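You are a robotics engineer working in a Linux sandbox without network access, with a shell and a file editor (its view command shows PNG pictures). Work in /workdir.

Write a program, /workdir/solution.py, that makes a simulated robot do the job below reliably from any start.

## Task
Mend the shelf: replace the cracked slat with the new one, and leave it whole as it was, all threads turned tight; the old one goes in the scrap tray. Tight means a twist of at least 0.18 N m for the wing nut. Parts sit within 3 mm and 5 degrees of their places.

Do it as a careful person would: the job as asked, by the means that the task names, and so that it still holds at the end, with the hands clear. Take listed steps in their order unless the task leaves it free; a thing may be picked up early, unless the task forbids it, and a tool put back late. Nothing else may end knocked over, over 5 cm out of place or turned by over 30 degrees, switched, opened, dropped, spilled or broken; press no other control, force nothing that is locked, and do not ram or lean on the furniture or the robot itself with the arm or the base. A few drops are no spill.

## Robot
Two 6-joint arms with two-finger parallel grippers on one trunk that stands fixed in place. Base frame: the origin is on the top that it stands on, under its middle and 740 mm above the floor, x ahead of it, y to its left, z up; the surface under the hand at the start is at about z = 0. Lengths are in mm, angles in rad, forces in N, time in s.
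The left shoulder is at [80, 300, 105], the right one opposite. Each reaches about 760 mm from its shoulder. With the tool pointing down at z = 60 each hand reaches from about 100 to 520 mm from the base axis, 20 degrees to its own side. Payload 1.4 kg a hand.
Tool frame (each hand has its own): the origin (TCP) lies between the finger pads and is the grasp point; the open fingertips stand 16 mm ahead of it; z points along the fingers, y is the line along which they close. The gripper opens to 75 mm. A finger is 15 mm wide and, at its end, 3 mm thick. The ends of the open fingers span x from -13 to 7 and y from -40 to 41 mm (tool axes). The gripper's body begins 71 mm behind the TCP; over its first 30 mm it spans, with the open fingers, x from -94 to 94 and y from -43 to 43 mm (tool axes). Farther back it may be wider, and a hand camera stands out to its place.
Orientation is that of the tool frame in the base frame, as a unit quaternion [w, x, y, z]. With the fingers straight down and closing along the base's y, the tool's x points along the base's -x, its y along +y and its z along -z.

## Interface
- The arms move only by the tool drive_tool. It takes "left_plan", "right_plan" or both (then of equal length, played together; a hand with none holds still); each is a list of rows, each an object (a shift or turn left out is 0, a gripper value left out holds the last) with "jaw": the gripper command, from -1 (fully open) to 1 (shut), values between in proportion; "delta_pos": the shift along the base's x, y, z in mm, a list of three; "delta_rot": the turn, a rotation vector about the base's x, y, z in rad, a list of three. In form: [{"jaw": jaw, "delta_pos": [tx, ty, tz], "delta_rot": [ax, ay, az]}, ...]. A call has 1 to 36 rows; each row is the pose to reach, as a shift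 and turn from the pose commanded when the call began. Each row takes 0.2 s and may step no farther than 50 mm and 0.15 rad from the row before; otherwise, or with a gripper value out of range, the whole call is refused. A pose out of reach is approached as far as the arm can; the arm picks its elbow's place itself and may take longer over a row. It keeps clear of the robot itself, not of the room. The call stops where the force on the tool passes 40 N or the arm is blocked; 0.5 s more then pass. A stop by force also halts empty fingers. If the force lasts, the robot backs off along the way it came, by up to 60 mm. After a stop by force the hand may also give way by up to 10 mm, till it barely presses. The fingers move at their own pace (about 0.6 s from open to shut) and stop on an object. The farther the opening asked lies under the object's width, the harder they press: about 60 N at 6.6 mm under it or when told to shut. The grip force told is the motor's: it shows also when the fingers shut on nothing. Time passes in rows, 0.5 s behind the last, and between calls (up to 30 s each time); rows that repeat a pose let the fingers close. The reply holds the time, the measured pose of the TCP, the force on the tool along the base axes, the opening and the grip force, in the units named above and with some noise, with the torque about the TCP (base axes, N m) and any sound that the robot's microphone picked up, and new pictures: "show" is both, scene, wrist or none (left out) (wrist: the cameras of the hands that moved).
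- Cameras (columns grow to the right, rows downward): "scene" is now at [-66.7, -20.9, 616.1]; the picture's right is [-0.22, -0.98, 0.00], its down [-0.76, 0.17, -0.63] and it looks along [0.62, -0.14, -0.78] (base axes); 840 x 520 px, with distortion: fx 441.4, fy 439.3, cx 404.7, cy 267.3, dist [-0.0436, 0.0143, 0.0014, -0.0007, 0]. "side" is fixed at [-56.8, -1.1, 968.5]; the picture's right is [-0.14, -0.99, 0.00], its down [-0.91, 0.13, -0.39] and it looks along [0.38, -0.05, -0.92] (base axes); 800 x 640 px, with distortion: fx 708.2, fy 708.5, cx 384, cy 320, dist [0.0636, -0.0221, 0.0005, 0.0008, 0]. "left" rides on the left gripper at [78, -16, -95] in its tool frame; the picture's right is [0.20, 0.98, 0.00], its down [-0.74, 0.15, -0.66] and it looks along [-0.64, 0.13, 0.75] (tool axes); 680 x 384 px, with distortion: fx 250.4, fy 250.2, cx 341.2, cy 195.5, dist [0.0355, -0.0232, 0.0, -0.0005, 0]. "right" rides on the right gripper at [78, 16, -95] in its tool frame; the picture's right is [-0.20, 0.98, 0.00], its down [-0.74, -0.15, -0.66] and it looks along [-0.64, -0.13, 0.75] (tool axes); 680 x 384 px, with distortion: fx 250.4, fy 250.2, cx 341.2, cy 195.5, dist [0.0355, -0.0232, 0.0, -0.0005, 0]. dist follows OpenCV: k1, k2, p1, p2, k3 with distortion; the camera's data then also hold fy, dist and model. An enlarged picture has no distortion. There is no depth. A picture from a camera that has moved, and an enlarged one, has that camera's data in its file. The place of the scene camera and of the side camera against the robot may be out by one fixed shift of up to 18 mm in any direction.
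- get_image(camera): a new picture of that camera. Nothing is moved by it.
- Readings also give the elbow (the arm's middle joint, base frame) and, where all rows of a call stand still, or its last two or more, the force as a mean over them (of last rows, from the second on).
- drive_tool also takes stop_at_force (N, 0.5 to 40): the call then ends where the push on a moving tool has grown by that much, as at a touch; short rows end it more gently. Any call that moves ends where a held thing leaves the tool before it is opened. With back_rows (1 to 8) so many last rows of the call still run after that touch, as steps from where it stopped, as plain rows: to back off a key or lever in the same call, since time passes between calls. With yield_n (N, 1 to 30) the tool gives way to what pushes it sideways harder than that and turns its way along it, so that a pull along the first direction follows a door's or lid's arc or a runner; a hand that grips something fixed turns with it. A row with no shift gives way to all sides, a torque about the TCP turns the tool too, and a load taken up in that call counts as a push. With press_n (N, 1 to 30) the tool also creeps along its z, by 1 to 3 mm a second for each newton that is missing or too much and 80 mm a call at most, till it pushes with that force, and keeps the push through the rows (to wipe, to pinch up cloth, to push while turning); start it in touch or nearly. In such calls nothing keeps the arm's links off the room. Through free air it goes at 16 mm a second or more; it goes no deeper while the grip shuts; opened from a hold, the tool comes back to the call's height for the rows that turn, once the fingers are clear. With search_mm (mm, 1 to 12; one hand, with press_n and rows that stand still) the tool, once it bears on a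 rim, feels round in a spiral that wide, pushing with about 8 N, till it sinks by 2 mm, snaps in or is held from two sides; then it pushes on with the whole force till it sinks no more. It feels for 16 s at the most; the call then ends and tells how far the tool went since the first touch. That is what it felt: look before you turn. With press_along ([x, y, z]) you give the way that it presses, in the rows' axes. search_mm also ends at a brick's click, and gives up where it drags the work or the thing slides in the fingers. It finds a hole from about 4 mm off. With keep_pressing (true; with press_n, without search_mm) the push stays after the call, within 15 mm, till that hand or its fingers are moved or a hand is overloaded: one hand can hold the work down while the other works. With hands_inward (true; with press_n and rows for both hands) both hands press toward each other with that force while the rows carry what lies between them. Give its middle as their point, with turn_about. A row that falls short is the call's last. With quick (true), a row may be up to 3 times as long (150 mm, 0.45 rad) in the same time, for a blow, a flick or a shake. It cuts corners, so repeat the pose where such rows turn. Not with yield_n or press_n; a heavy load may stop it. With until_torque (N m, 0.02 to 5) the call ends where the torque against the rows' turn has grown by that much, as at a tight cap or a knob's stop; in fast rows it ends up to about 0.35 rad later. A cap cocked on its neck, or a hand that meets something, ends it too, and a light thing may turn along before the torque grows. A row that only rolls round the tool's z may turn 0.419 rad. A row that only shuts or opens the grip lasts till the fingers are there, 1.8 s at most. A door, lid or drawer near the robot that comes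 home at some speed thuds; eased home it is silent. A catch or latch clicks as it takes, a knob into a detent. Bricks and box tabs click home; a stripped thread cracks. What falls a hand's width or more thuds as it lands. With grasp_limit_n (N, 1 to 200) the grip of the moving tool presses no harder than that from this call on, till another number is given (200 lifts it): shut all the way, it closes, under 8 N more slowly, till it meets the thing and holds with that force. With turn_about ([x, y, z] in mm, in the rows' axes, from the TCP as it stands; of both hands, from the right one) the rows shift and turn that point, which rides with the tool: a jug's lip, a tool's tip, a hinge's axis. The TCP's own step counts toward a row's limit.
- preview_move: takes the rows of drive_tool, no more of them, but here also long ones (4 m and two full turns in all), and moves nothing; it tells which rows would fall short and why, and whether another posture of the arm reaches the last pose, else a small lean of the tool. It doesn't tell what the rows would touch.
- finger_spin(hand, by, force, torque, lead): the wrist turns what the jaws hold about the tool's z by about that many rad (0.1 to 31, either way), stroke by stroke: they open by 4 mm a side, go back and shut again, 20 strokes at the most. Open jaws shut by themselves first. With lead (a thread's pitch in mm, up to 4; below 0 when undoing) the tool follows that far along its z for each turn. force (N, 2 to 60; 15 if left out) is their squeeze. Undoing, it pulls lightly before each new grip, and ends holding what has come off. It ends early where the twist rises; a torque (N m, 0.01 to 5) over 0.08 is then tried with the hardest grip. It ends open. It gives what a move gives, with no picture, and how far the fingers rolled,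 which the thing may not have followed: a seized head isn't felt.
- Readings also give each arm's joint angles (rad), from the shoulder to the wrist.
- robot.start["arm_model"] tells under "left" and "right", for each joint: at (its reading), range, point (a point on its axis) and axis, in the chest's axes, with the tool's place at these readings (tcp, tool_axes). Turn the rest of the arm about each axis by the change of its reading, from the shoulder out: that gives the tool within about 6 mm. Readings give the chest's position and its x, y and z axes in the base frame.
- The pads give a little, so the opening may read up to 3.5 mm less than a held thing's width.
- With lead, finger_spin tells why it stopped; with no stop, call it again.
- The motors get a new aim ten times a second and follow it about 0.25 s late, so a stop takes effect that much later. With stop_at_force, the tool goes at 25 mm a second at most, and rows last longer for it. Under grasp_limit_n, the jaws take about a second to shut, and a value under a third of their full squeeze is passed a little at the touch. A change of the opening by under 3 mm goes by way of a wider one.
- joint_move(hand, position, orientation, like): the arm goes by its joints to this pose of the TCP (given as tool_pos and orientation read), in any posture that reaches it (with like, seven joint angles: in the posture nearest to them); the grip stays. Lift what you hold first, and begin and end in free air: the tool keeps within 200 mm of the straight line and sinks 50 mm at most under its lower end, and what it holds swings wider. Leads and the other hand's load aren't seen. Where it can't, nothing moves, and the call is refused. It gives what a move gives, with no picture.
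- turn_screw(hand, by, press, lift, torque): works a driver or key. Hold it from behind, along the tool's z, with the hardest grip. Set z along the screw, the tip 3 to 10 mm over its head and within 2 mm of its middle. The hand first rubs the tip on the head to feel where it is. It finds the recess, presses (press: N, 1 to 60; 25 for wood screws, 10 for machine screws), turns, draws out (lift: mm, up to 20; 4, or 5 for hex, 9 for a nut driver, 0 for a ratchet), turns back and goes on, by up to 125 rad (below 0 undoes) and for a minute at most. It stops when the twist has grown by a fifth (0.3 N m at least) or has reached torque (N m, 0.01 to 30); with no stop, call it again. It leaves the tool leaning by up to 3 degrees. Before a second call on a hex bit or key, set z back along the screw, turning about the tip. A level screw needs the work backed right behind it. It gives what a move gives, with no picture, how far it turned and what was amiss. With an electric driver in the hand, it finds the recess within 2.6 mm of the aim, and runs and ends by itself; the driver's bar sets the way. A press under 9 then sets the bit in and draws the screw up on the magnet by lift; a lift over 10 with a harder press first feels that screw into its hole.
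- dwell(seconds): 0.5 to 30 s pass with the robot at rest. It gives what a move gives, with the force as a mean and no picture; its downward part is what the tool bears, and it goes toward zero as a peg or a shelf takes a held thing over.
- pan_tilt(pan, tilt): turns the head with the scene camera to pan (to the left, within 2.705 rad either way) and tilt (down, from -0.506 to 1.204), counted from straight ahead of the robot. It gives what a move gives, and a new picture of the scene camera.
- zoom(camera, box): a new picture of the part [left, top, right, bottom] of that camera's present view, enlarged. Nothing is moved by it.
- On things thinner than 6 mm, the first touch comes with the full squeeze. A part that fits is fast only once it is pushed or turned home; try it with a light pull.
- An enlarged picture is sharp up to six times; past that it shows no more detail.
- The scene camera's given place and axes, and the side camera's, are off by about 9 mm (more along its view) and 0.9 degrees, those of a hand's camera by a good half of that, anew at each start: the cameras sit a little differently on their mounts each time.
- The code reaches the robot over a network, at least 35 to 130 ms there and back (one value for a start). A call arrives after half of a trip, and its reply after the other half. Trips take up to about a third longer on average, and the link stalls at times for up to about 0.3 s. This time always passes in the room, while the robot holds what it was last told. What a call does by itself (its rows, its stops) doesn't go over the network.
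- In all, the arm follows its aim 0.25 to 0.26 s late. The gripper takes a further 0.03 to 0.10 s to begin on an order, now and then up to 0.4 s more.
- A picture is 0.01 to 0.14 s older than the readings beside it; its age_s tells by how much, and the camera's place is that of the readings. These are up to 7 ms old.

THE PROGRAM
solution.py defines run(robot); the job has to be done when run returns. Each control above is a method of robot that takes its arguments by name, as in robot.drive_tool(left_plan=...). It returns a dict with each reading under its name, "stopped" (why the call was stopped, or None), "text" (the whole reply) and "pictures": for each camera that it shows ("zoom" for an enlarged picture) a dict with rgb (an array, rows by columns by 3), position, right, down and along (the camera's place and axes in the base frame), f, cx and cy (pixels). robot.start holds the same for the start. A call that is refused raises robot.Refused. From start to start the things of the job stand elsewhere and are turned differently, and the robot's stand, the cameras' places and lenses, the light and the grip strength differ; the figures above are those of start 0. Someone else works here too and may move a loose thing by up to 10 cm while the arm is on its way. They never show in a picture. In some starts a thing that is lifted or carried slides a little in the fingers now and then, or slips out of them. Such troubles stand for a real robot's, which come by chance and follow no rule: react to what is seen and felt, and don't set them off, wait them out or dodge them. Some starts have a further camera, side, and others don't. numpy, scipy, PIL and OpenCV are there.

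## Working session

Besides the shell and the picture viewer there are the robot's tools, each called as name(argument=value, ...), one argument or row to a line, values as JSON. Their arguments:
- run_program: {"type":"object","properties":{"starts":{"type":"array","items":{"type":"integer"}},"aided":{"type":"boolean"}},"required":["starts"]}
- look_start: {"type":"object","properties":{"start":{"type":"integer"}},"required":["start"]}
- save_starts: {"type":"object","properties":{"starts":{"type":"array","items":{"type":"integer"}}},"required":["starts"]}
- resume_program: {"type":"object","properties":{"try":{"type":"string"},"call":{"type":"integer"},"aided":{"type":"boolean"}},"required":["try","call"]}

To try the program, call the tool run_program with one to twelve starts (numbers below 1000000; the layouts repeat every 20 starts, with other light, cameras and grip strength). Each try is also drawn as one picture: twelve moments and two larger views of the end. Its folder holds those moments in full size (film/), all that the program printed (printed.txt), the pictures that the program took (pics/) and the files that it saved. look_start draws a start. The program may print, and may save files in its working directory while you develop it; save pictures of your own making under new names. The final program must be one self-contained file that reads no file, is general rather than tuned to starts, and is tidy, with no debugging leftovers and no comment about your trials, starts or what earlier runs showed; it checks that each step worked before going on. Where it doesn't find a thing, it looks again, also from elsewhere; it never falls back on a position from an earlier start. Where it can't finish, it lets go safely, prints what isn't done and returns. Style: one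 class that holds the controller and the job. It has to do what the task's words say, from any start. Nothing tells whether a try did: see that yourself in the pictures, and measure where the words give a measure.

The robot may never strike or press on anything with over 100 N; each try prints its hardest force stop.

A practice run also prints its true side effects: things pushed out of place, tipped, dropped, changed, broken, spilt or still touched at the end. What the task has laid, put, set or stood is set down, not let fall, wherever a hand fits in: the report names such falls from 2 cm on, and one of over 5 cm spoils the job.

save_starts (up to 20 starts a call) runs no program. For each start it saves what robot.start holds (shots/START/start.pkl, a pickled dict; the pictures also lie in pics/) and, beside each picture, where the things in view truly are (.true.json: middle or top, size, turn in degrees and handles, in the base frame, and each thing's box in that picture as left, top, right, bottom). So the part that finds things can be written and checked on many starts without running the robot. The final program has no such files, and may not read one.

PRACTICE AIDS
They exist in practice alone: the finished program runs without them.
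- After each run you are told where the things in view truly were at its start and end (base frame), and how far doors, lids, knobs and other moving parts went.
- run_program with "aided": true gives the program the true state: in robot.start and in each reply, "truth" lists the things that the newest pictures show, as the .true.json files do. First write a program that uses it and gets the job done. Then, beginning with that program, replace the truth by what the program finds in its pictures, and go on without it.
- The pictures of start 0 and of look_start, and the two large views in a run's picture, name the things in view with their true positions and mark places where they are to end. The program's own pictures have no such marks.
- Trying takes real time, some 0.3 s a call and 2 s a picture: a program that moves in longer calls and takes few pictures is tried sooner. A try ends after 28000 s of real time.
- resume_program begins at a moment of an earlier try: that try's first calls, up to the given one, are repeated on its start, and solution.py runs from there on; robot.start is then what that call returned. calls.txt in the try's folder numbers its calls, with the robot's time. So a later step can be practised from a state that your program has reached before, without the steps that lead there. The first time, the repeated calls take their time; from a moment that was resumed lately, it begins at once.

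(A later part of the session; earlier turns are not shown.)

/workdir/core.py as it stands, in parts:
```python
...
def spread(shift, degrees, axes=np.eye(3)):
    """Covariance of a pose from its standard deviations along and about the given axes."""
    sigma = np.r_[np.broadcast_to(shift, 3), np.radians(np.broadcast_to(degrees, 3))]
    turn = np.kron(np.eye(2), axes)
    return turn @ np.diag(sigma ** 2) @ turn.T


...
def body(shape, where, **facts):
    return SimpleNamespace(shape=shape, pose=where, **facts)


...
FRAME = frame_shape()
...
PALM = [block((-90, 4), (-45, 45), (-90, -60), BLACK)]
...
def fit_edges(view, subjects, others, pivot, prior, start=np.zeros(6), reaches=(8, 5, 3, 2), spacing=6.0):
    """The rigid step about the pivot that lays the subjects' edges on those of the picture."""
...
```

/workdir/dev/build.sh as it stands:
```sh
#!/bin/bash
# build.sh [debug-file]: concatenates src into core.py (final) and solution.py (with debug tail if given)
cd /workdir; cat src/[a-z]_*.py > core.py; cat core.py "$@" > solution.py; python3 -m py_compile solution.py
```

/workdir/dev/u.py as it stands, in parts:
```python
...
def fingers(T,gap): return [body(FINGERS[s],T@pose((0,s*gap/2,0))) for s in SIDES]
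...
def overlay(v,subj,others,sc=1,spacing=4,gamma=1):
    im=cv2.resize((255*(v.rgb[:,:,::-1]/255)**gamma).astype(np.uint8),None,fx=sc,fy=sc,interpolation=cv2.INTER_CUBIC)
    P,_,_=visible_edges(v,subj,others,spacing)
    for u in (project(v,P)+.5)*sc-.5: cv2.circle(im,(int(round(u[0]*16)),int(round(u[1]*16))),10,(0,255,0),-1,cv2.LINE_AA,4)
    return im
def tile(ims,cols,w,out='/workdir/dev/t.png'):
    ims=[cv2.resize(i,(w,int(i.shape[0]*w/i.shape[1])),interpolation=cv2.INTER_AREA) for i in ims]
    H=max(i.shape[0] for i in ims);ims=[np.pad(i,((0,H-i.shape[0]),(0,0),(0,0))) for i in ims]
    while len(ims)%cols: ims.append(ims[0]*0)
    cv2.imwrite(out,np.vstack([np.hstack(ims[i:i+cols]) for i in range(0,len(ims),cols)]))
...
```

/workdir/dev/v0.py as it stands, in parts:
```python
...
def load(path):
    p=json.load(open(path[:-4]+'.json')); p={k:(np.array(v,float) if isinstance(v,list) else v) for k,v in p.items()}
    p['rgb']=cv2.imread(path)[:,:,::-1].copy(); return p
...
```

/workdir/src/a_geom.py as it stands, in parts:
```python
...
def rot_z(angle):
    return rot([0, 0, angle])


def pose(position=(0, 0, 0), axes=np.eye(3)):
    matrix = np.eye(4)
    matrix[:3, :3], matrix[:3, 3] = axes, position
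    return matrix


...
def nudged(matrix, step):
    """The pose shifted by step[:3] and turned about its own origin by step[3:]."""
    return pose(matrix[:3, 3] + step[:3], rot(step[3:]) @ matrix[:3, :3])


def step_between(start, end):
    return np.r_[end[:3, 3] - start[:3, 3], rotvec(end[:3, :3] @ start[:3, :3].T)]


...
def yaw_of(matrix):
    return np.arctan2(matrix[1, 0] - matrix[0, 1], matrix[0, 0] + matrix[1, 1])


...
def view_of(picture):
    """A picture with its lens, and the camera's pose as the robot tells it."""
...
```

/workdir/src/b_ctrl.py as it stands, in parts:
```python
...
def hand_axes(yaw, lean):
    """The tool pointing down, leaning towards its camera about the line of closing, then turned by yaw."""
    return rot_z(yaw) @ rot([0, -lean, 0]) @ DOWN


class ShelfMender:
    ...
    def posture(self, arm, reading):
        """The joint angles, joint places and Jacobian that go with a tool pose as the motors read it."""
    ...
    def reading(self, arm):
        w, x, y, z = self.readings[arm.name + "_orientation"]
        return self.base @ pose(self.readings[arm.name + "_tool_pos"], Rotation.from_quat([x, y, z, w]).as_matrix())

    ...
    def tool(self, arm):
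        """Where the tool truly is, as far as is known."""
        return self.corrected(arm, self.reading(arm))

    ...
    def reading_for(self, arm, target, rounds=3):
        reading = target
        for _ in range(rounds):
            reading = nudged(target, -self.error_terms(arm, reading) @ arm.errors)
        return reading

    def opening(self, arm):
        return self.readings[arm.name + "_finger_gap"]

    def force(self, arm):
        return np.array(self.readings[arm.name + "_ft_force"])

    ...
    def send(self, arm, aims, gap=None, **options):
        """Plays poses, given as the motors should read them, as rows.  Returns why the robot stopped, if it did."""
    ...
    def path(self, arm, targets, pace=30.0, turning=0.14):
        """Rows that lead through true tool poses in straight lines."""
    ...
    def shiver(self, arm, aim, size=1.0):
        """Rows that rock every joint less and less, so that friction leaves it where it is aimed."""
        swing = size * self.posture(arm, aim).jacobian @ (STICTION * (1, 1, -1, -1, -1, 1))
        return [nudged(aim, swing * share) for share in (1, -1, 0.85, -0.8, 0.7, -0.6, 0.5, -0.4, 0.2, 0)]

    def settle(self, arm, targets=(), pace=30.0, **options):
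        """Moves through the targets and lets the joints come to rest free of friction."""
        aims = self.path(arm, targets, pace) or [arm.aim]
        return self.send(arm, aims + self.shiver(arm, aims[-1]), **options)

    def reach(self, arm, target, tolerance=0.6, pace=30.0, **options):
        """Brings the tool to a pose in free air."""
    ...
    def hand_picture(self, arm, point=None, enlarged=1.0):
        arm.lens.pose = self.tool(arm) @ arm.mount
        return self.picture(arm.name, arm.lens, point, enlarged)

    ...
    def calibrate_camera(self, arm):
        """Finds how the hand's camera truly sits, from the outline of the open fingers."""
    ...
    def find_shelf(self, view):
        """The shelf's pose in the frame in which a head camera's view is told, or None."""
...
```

```bash
cd /workdir; cat > dev/dbg.py <<'E'


import pickle, time
np.set_printoptions(suppress=True, precision=1, linewidth=200)
DEG = np.array([1, 1, 1, 57.3, 57.3, 57.3])


class Debug(ShelfMender):
    n = 0
    save = True

    def truth(self, name, near=None):
        T = self.readings.get('truth') or []
        if not hasattr(self, 'F0'):
            f = [t for t in self.robot.start.get('truth', []) if t['name'] == 'shelf frame']
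            self.F0 = np.array(f[0]['centre']) * (1, 1, 0) if f else np.zeros(3)
        c = [(np.array(t['centre']) - self.F0, t['yaw'] + 90, t['tilt'], t['foot_top_z']) for t in T if name in t['name'] and 'centre' in t]
        if near is not None and c:
            return min(c, key=lambda a: norm(a[0][:2] - near[:2]))
        return c

    def picture(self, camera, lens, point=None, enlarged=1.0):
        robot, outer = self.robot, self

        class Tap:
            def __getattr__(s, k):
                def f(**kw):
                    r = getattr(robot, k)(**kw)
                    if 'truth' in r: outer.readings['truth'] = r['truth']
                    outer.raw = list(r['pictures'].values())[0]
                    return r
                return f
        self.robot = Tap()
        try:
            v = super().picture(camera, lens, point, enlarged)
        finally:
            self.robot = robot
        self.n += 1
        v.n = self.n
        return v

    def dump(self, v, tag, arm=None):
        names = [k for k in globals() if k in ('FRAME', 'SLAT', 'OLD_SLAT', 'BATTEN', 'COLLAR', 'NUT', 'TRAY')]
        parts = [([k for k in names if globals()[k] is p.shape][0], p.pose, p.seated) for p in self.parts]
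        d = dict(v.__dict__, rgb=cv2.imencode('.png', self.raw['rgb'])[1], parts=parts, hands=[(self.tool(a), self.opening(a)) for a in self.arms], truth=self.readings.get('truth'), F0=getattr(self, 'F0', None))
        pickle.dump(d, open(f'v{v.n:03d}_{tag}.pkl', 'wb'))

    def look(self, arm, point=None, enlarged=1.0):
        before = self.tool(arm)
        v = super().look(arm, point, enlarged)
        print(f'  look {v.n} {arm.name[0]} x{enlarged} {v.placed} surprise', step_between(before, self.tool(arm)) * DEG, 'at', self.tool(arm)[:3, 3])
        if self.save: self.dump(v, 'look', arm)
        return v
E
cat > dev/x1.py <<'E'


def at(p, yaw, lean, pad=(0, 0, 12)):
    return pose(p, hand_axes(np.radians(yaw), np.radians(lean))) @ pose(-np.array(pad, float))


def setup(m, a):
    T = m.find_shelf(view_of(m.readings['pictures']['scene']))
    m.base = inv(pose(T[:3, 3] * (1, 1, 0), rot_z(yaw_of(T))))
    for b in m.arms: b.aim = b.last_look = b.rest = m.reading(b)
    print('cal', m.calibrate_camera(a), a.mount[:3, 3])
    for p, y, l in (((-60, -40, 135), 30, 15), ((0, 0, 115), 100, 15), ((-80, 0, 105), -30, 15)):
        m.settle(a, [at(p, y, l)]); m.look(a)


def run(robot):
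    m = Debug(robot); a = m.arms[0]; m.truth('x'); setup(m, a)
    rng = np.random.default_rng(0)
    for size in (0, 0.6, 1, 1.5, 2.2):
        m.reach(a, at((0, 0, 95), 45, 20)); E = []; F = []
        for i in range(10):
            aim = nudged(m.reading_for(a, at((0, 0, 95), 45, 20)), np.r_[rng.normal(0, 3, 3), 0, 0, 0])
            m.send(a, [aim] + m.shiver(a, aim, size)); d = step_between(aim, m.reading(a))
            E.append(np.r_[d[:3], 1000 * np.linalg.solve(m.posture(a, aim).jacobian, d)]); F.append(m.force(a))
        print('shiver', size, np.std(E, 0), np.mean(F, 0), np.std(F, 0))
    N = np.array([-94, 0, 61.5])
    for y in (0, 45, 90):
        m.reach(a, at(N + (0, 0, 25), y, 20), gap=55); m.look(a, N, 2.0)
        m.reach(a, at(N, y, 20), gap=55); m.look(a, N, 2.0); m.dump(m.hand_picture(a, N, 5.0), 'nut')
    y0 = 90
    for k in range(18):
        m.reach(a, at(N, y0, 20), gap=52)
        m.send(a, [a.aim] * 6, gap=0, grasp_limit_n=30)
        g = m.opening(a)
        st = m.send(a, m.path(a, [at(N, y, 20) for y in np.arange(y0 + 7.5, 150.1, 7.5)]))
        print(k, 'grip', g, m.opening(a), m.readings['right_grasp_force'], st, 'miss', step_between(at(N, 150, 20), m.tool(a)) * DEG, m.force(a), m.readings['right_wrist_torque'], [l for l in m.readings['text'].split('\n') if 'sound' in l])
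        m.send(a, [a.aim] * 3, gap=52)
        m.send(a, m.path(a, [at(N, y, 20) for y in np.arange(142.5, -30.1, -7.5)])); y0 = -30
        m.look(a, N, 2.5); t = m.truth('nut', N); print('   nut', t, m.truth('collar', N))
        N[2] = t[3][0] + 7.5
        if t[2] > 8: break
E
dev/build.sh dev/dbg.py dev/x1.py
```

```text
(no output)
```

run_program(
  starts=[0],
  aided=true,
)

```text
start 0: the program ran to its end; ended at 672 s after 230 calls; force stops 0; side effects: none; picture: runs/005_start0/film.png
truly, at the start (base frame, mm): slat middle [328.0, 2.0, 26.0], turned -90.0 degrees; slat middle [328.0, -64.0, 26.0], turned -90.0 degrees; slat middle [286.0, -353.0, 6.0], turned 105.0 degrees; slat middle [328.0, -196.0, 26.0], turned -90.0 degrees; holding batten middle [234.0, -97.0, 39.0], turned -90.0 degrees; spacer collar middle [234.0, -97.0, 50.0], turned -90.0 degrees; holding batten middle [422.0, -97.0, 39.0], turned -90.0 degrees; spacer collar middle [422.0, -97.0, 50.0], turned -90.0 degrees; wing nut middle [234.0, -97.0, 64.0], turned -90.0 degrees; wing nut middle [422.0, -97.0, 64.0], turned -90.0 degrees; cracked slat middle [328.0, -130.0, 26.0], turned -90.0 degrees; scrap top [333.0, 283.0, 4.0], turned -90.0 degrees; scrap tray middle [333.0, 283.0, 18.0], turned -90.0 degrees; shelf frame middle [328.0, -97.0, 32.0], turned -90.0 degrees; leaflet middle [585.0, -69.0, 133.0], turned -92.0 degrees
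truly, at the end (base frame, mm): slat middle [328.0, 2.0, 26.0], turned -90.0 degrees; slat middle [328.0, -64.0, 26.0], turned -90.0 degrees; slat middle [286.0, -353.0, 6.0], turned 105.0 degrees; slat middle [328.0, -196.0, 26.0], turned -90.0 degrees; holding batten middle [234.0, -98.0, 39.0], turned -90.0 degrees; spacer collar middle [234.0, -97.0, 50.0], turned -90.0 degrees; holding batten middle [422.0, -97.0, 39.0], turned -90.0 degrees; spacer collar middle [422.0, -97.0, 50.0], turned -90.0 degrees; wing nut middle [234.0, -98.0, 72.0], turned 126.0 degrees; wing nut middle [422.0, -97.0, 64.0], turned -90.0 degrees; cracked slat middle [328.0, -130.0, 26.0], turned -90.0 degrees; scrap top [333.0, 283.0, 4.0], turned -90.0 degrees; shelf frame middle [328.0, -97.0, 32.0], turned -90.0 degrees; scrap tray middle [333.0, 283.0, 18.0], turned -90.0 degrees; leaflet middle [585.0, -69.0, 133.0], turned -92.0 degrees
0.  0. -0.] at [-97.    0.5  77.7]
   nut (array([-94.,   0.,  70.]), 216.0, 0, [60.0, 81.0]) (array([-94.,   0.,  50.]), 0.0, 0, [46.0, 54.0])
10 grip 14.8 14.8 28.9 None miss [-2.7  1.1  0.8  0.7  0.1 -0.5] [-3.  -0.5  0.2] [-0.1, 0.04, -0.03] []
  look 24 r x2.5 False surprise [-0. -0.  0.  0.  0. -0.] at [-98.6   1.3  77.9]
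   nut (array([-94.,   0.,  71.]), 36.0, 0, [60.0, 81.0]) (array([-94.,   0.,  50.]), 0.0, 0, [46.0, 54.0])
11 grip 14.9 14.9 28.7 None miss [-1.4  0.5  0.8  0.4  0.4 -0.3] [-4.6 -0.6 -0.2] [-0.01, -0.02, -0.12] []
  look 25 r x2.5 False surprise [-0. -0.  0.  0.  0. -0.] at [-98.3   1.5  79.2]
   nut (array([-94.,   0.,  71.]), 216.0, 0, [61.0, 82.0]) (array([-94.,   0.,  50.]), 0.0, 0, [46.0, 54.0])
12 grip 14.9 14.9 28.8 None miss [-1.9  0.9  0.4  0.3  0.5 -0.2] [-2.8 -1.9 -1.2] [0.06, 0.01, -0.11] []
  look 26 r x2.5 False surprise [-0. -0.  0.  0.  0. -0.] at [-98.4   0.8  80.5]
   nut (array([-94.,   0.,  72.]), 36.0, 0, [61.0, 82.0]) (array([-94.,   0.,  50.]), 0.0, 0, [46.0, 54.0])
13 grip 14.8 14.8 28.5 None miss [-2.1  0.9  0.2  0.   0.5 -0.5] [-3.  -1.2  0.2] [0.05, 0.05, -0.01] []
  look 27 r x2.5 False surprise [-0. -0.  0.  0.  0. -0.] at [-98.9  -0.4  80.2]
   nut (array([-94.,   0.,  72.]), 216.0, 0, [61.0, 82.0]) (array([-94.,   0.,  50.]), 0.0, 0, [46.0, 54.0])
14 grip 14.7 14.7 28.6 None miss [-1.9  0.7  0.1  0.1  0.5 -0.4] [-1.9 -1.4 -0.1] [0.07, 0.06, -0.04] []
  look 28 r x2.5 False surprise [-0. -0.  0.  0.  0. -0.] at [-98.1   0.7  78.8]
   nut (array([-94.,   0.,  72.]), 38.0, 0, [61.0, 82.0]) (array([-94.,   0.,  50.]), 0.0, 0, [46.0, 54.0])
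15 grip 14.8 14.8 28.5 None miss [-2.1  0.5  0.6  0.5  0.6 -0.2] [-2.5 -4.   0.1] [0.07, -0.01, 0.0] []
  look 29 r x2.5 False surprise [-0. -0.  0.  0.  0. -0.] at [-98.6   1.5  78.7]
   nut (array([-94.,   0.,  72.]), 216.0, 0, [61.0, 82.0]) (array([-94.,   0.,  50.]), 0.0, 0, [46.0, 54.0])
16 grip 14.8 14.7 28.1 None miss [-2.   1.3  0.9 -0.3  0.6 -0.2] [-2.9 -2.3 -2.4] [0.01, 0.04, 0.0] []
  look 30 r x2.5 False surprise [-0. -0.  0.  0.  0. -0.] at [-98.8   2.7  81.7]
   nut (array([-94.,   0.,  72.]), 37.0, 0, [61.0, 82.0]) (array([-94.,   0.,  50.]), 0.0, 0, [46.0, 54.0])
17 grip 14.7 14.7 28.7 None miss [-1.9  0.5  1.2  0.   0.4 -0.3] [-2.4 -2.3 -0.5] [0.09, -0.01, -0.07] []
  look 31 r x2.5 False surprise [-0. -0.  0.  0.  0. -0.] at [-97.5   2.2  79.4]
   nut (array([-94.,  -1.,  72.]), 216.0, 0, [61.0, 82.0]) (array([-94.,   0.,  50.]), 0.0, 0, [46.0, 54.0])
```

```bash
cd /workdir; cut -c1-220 runs/005_start0/printed.txt
```

```text
cal True [ 78.9  11.4 -83.4]
  look 2 r x1.0 True surprise [-9.3 -5.8 -3.8 -1.2  2.5  0.6] at [-72.  -46.5 141.2]
  look 3 r x1.0 True surprise [-1.   0.2  0.7 -0.3 -0.3 -0.1] at [ -0.4  -3.1 126.6]
  look 4 r x1.0 True surprise [ 0.6 -1.4 -0.1 -0.4  0.1 -0. ] at [-81.7  -0.5 114.7]
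shiver 0 [1.4 0.8 1.7 3.1 7.8 5.8 4.5 1.9 3.5] [-0.2  0.1 -0.2] [2.2 1.4 1.1]
shiver 0.6 [0.6 0.6 1.1 1.  5.  2.9 2.7 2.1 2.9] [ 0.4  0.3 -0.1] [1.5 1.2 0.7]
shiver 1 [0.4 0.7 0.6 1.8 3.1 2.7 3.5 1.5 2.4] [-0.5 -0.2 -0.4] [1.4 1.6 1.4]
shiver 1.5 [0.7 0.5 0.8 1.3 2.2 4.3 3.  1.6 2.4] [0.  0.2 0.1] [1.3 1.4 1.1]
shiver 2.2 [0.8 0.7 0.6 2.2 2.4 4.4 2.4 2.1 3.6] [-0.3 -0.1 -0.3] [1.7 1.5 1.5]
  look 5 r x2.0 True surprise [-0.7 -0.2  0.   0.1  0.3 -0.1] at [-98.6   0.2  97.8]
  look 6 r x2.0 True surprise [ 0.  -0.1  0.3  0.   0.  -0.1] at [-97.7  -0.1  73.2]
  look 8 r x2.0 True surprise [-0.1  0.7 -0.1  0.  -0.   0.3] at [-96.9  -2.6  97.5]
  look 9 r x2.0 True surprise [ 0.1 -0.  -0.3 -0.1 -0.  -0. ] at [-97.1  -3.7  71.1]
  look 11 r x2.0 True surprise [ 1.4  0.4 -1.  -0.  -0.2 -0.2] at [-93.   -3.3  97.1]
  look 12 r x2.0 True surprise [ 0.5  0.7 -0.1  0.   0.   0.1] at [-93.3  -3.8  72.4]
0 grip 16.1 16.1 29.1 None miss [ 0.6 -0.   0.5  0.3 -0.2 -0.8] [-0.9  0.   0. ] [-0.02, 0.1, -0.12] []
  look 14 r x2.5 False surprise [-0.8 -0.6  0.8  0.   0.  -0. ] at [-99.2   0.7  73.5]
   nut (array([-94.,   0.,  65.]), 58.0, 0, [54.0, 75.0]) (array([-94.,   0.,  50.]), 0.0, 0, [46.0, 54.0])
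1 grip 15.4 15.4 28.8 None miss [-1.8  0.6  0.4  0.1  0.3 -0.2] [-4.6 -3.4 -0.4] [0.12, -0.1, -0.07] []
  look 15 r x2.5 False surprise [-0. -0.  0.  0.  0. -0.] at [-98.1   2.8  73.1]
   nut (array([-94.,   0.,  65.]), 237.0, 0, [55.0, 76.0]) (array([-94.,   0.,  50.]), 0.0, 0, [46.0, 54.0])
2 grip 15.9 15.9 28.9 None miss [-2.2  0.9  1.1  0.5  0.4 -0.5] [-5.4 -3.4  0. ] [0.08, -0.1, -0.08] []
  look 16 r x2.5 False surprise [-0. -0.  0.  0.  0. -0.] at [-98.    2.   73.6]
   nut (array([-94.,   0.,  66.]), 54.0, 0, [55.0, 76.0]) (array([-94.,   0.,  50.]), 0.0, 0, [46.0, 54.0])
3 grip 15.9 15.6 28.6 None miss [-3.3  1.5  0.4  0.4  0.7 -0.4] [-2.3 -2.3  0. ] [0.1, -0.03, -0.06] []
  look 17 r x2.5 False surprise [-0. -0.  0.  0.  0. -0.] at [-98.    1.7  74.1]
   nut (array([-94.,   0.,  66.]), 230.0, 0, [56.0, 77.0]) (array([-94.,   0.,  50.]), 0.0, 0, [46.0, 54.0])
4 grip 15.7 14.9 29.6 None miss [-1.3  0.8  0.2 -0.4  0.6 -0.8] [-1.5 -0.6  0.1] [0.03, 0.0, -0.06] []
  look 18 r x2.5 False surprise [-0. -0.  0.  0.  0. -0.] at [-97.7   3.3  73.7]
   nut (array([-94.,   0.,  67.]), 37.0, 0, [56.0, 77.0]) (array([-94.,   0.,  50.]), 0.0, 0, [46.0, 54.0])
5 grip 14.8 14.8 29.0 None miss [-2.3  1.1  0.3 -0.   0.9 -0.5] [-3.5 -2.  -0.6] [0.1, -0.07, -0.07] []
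  look 19 r x2.5 False surprise [-0. -0.  0.  0.  0. -0.] at [-97.3   2.1  75.3]
   nut (array([-94.,   0.,  68.]), 216.0, 0, [57.0, 78.0]) (array([-94.,   0.,  50.]), 0.0, 0, [46.0, 54.0])
6 grip 14.9 14.9 28.8 None miss [-2.1  0.9  0.1  0.5  0.4 -0.2] [-2.7 -1.   0.7] [0.11, 0.0, -0.06] []
  look 20 r x2.5 False surprise [-0. -0.  0.  0.  0. -0.] at [-98.7   0.8  75.4]
   nut (array([-94.,   0.,  68.]), 36.0, 0, [58.0, 79.0]) (array([-94.,   0.,  50.]), 0.0, 0, [46.0, 54.0])
7 grip 14.8 14.8 29.3 None miss [-2.8  1.5  0.6  0.3  0.2 -0.3] [-2.9 -1.2  0.9] [0.01, -0.01, -0.05] []
  look 21 r x2.5 False surprise [-0. -0.  0.  0.  0. -0.] at [-99.5   1.4  77.2]
   nut (array([-94.,   0.,  69.]), 216.0, 0, [58.0, 79.0]) (array([-94.,   0.,  50.]), 0.0, 0, [46.0, 54.0])
8 grip 15.0 15.0 29.4 None miss [-2.4  0.5 -1.1 -0.2  0.7 -0.2] [-3.8 -3.2  0.8] [0.03, -0.07, -0.08] []
  look 22 r x2.5 False surprise [-0. -0.  0.  0.  0. -0.] at [-96.7   2.9  76.8]
   nut (array([-94.,   0.,  69.]), 36.0, 0, [59.0, 80.0]) (array([-94.,   0.,  50.]), 0.0, 0, [46.0, 54.0])
9 grip 15.1 15.1 28.1 None miss [-1.8  0.2  0.3  0.5  0.6 -0.5] [-4.1 -3.8  0.7] [0.07, -0.06, -0.07] []
  look 23 r x2.5 False surprise [-0. -0.  0.  0.  0. -0.] at [-97.    0.5  77.7]
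   nut (array([-94.,   0.,  70.]), 216.0, 0, [60.0, 81.0]) (array([-94.,   0.,  50.]), 0.0, 0, [46.0, 54.0])
10 grip 14.8 14.8 28.9 None miss [-2.7  1.1  0.8  0.7  0.1 -0.5] [-3.  -0.5  0.2] [-0.1, 0.04, -0.03] []
  look 24 r x2.5 False surprise [-0. -0.  0.  0.  0. -0.] at [-98.6   1.3  77.9]
   nut (array([-94.,   0.,  71.]), 36.0, 0, [60.0, 81.0]) (array([-94.,   0.,  50.]), 0.0, 0, [46.0, 54.0])
11 grip 14.9 14.9 28.7 None miss [-1.4  0.5  0.8  0.4  0.4 -0.3] [-4.6 -0.6 -0.2] [-0.01, -0.02, -0.12] []
  look 25 r x2.5 False surprise [-0. -0.  0.  0.  0. -0.] at [-98.3   1.5  79.2]
   nut (array([-94.,   0.,  71.]), 216.0, 0, [61.0, 82.0]) (array([-94.,   0.,  50.]), 0.0, 0, [46.0, 54.0])
12 grip 14.9 14.9 28.8 None miss [-1.9  0.9  0.4  0.3  0.5 -0.2] [-2.8 -1.9 -1.2] [0.06, 0.01, -0.11] []
  look 26 r x2.5 False surprise [-0. -0.  0.  0.  0. -0.] at [-98.4   0.8  80.5]
   nut (array([-94.,   0.,  72.]), 36.0, 0, [61.0, 82.0]) (array([-94.,   0.,  50.]), 0.0, 0, [46.0, 54.0])
13 grip 14.8 14.8 28.5 None miss [-2.1  0.9  0.2  0.   0.5 -0.5] [-3.  -1.2  0.2] [0.05, 0.05, -0.01] []
  look 27 r x2.5 False surprise [-0. -0.  0.  0.  0. -0.] at [-98.9  -0.4  80.2]
   nut (array([-94.,   0.,  72.]), 216.0, 0, [61.0, 82.0]) (array([-94.,   0.,  50.]), 0.0, 0, [46.0, 54.0])
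14 grip 14.7 14.7 28.6 None miss [-1.9  0.7  0.1  0.1  0.5 -0.4] [-1.9 -1.4 -0.1] [0.07, 0.06, -0.04] []
  look 28 r x2.5 False surprise [-0. -0.  0.  0.  0. -0.] at [-98.1   0.7  78.8]
   nut (array([-94.,   0.,  72.]), 38.0, 0, [61.0, 82.0]) (array([-94.,   0.,  50.]), 0.0, 0, [46.0, 54.0])
15 grip 14.8 14.8 28.5 None miss [-2.1  0.5  0.6  0.5  0.6 -0.2] [-2.5 -4.   0.1] [0.07, -0.01, 0.0] []
  look 29 r x2.5 False surprise [-0. -0.  0.  0.  0. -0.] at [-98.6   1.5  78.7]
   nut (array([-94.,   0.,  72.]), 216.0, 0, [61.0, 82.0]) (array([-94.,   0.,  50.]), 0.0, 0, [46.0, 54.0])
16 grip 14.8 14.7 28.1 None miss [-2.   1.3  0.9 -0.3  0.6 -0.2] [-2.9 -2.3 -2.4] [0.01, 0.04, 0.0] []
  look 30 r x2.5 False surprise [-0. -0.  0.  0.  0. -0.] at [-98.8   2.7  81.7]
   nut (array([-94.,   0.,  72.]), 37.0, 0, [61.0, 82.0]) (array([-94.,   0.,  50.]), 0.0, 0, [46.0, 54.0])
17 grip 14.7 14.7 28.7 None miss [-1.9  0.5  1.2  0.   0.4 -0.3] [-2.4 -2.3 -0.5] [0.09, -0.01, -0.07] []
  look 31 r x2.5 False surprise [-0. -0.  0.  0.  0. -0.] at [-97.5   2.2  79.4]
   nut (array([-94.,  -1.,  72.]), 216.0, 0, [61.0, 82.0]) (array([-94.,   0.,  50.]), 0.0, 0, [46.0, 54.0])
```

```bash
cd /workdir
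cat >> dev/u.py <<'E'
def loadv(path):
    d=pickle.load(open(glob.glob(path)[0],'rb'));v=SimpleNamespace(**d);v.raw=cv2.imdecode(d['rgb'],1);v.rgb=cv2.GaussianBlur(v.raw.astype(np.float32),(0,0),.8)
    v.bodies=[body(FRAME,pose(),seated=True,name='FRAME')]+[body(globals()[n],T,seated=s,name=n) for n,T,s in d['parts']]
    v.hand=[b for T,g in d['hands'] for b in fingers(T,g)+[body(PALM,T)]]
    return v
E
cat > dev/e10.py <<'E'
from u import *
ims=[]
for n in (7,10,13,14,29,12):
    v=loadv(f'/workdir/runs/005_start0/v{n:03d}*');ims.append(overlay(v,v.bodies,v.hand,spacing=10,gamma=.8))
    f=fit_edges(v,v.bodies,v.hand,np.zeros(3),spread(1,.3),reaches=(4,3,2.5));print(n,f.share,f.count)
tile(ims,3,640)
E
python3 dev/e10.py
```

```text
7 0.32107843137254904 131
10 0.2066420664206642 112
13 0.3882149046793761 224
14 0.3905038759689923 403
29 0.35471698113207545 376
12 0.5757180156657964 441
```

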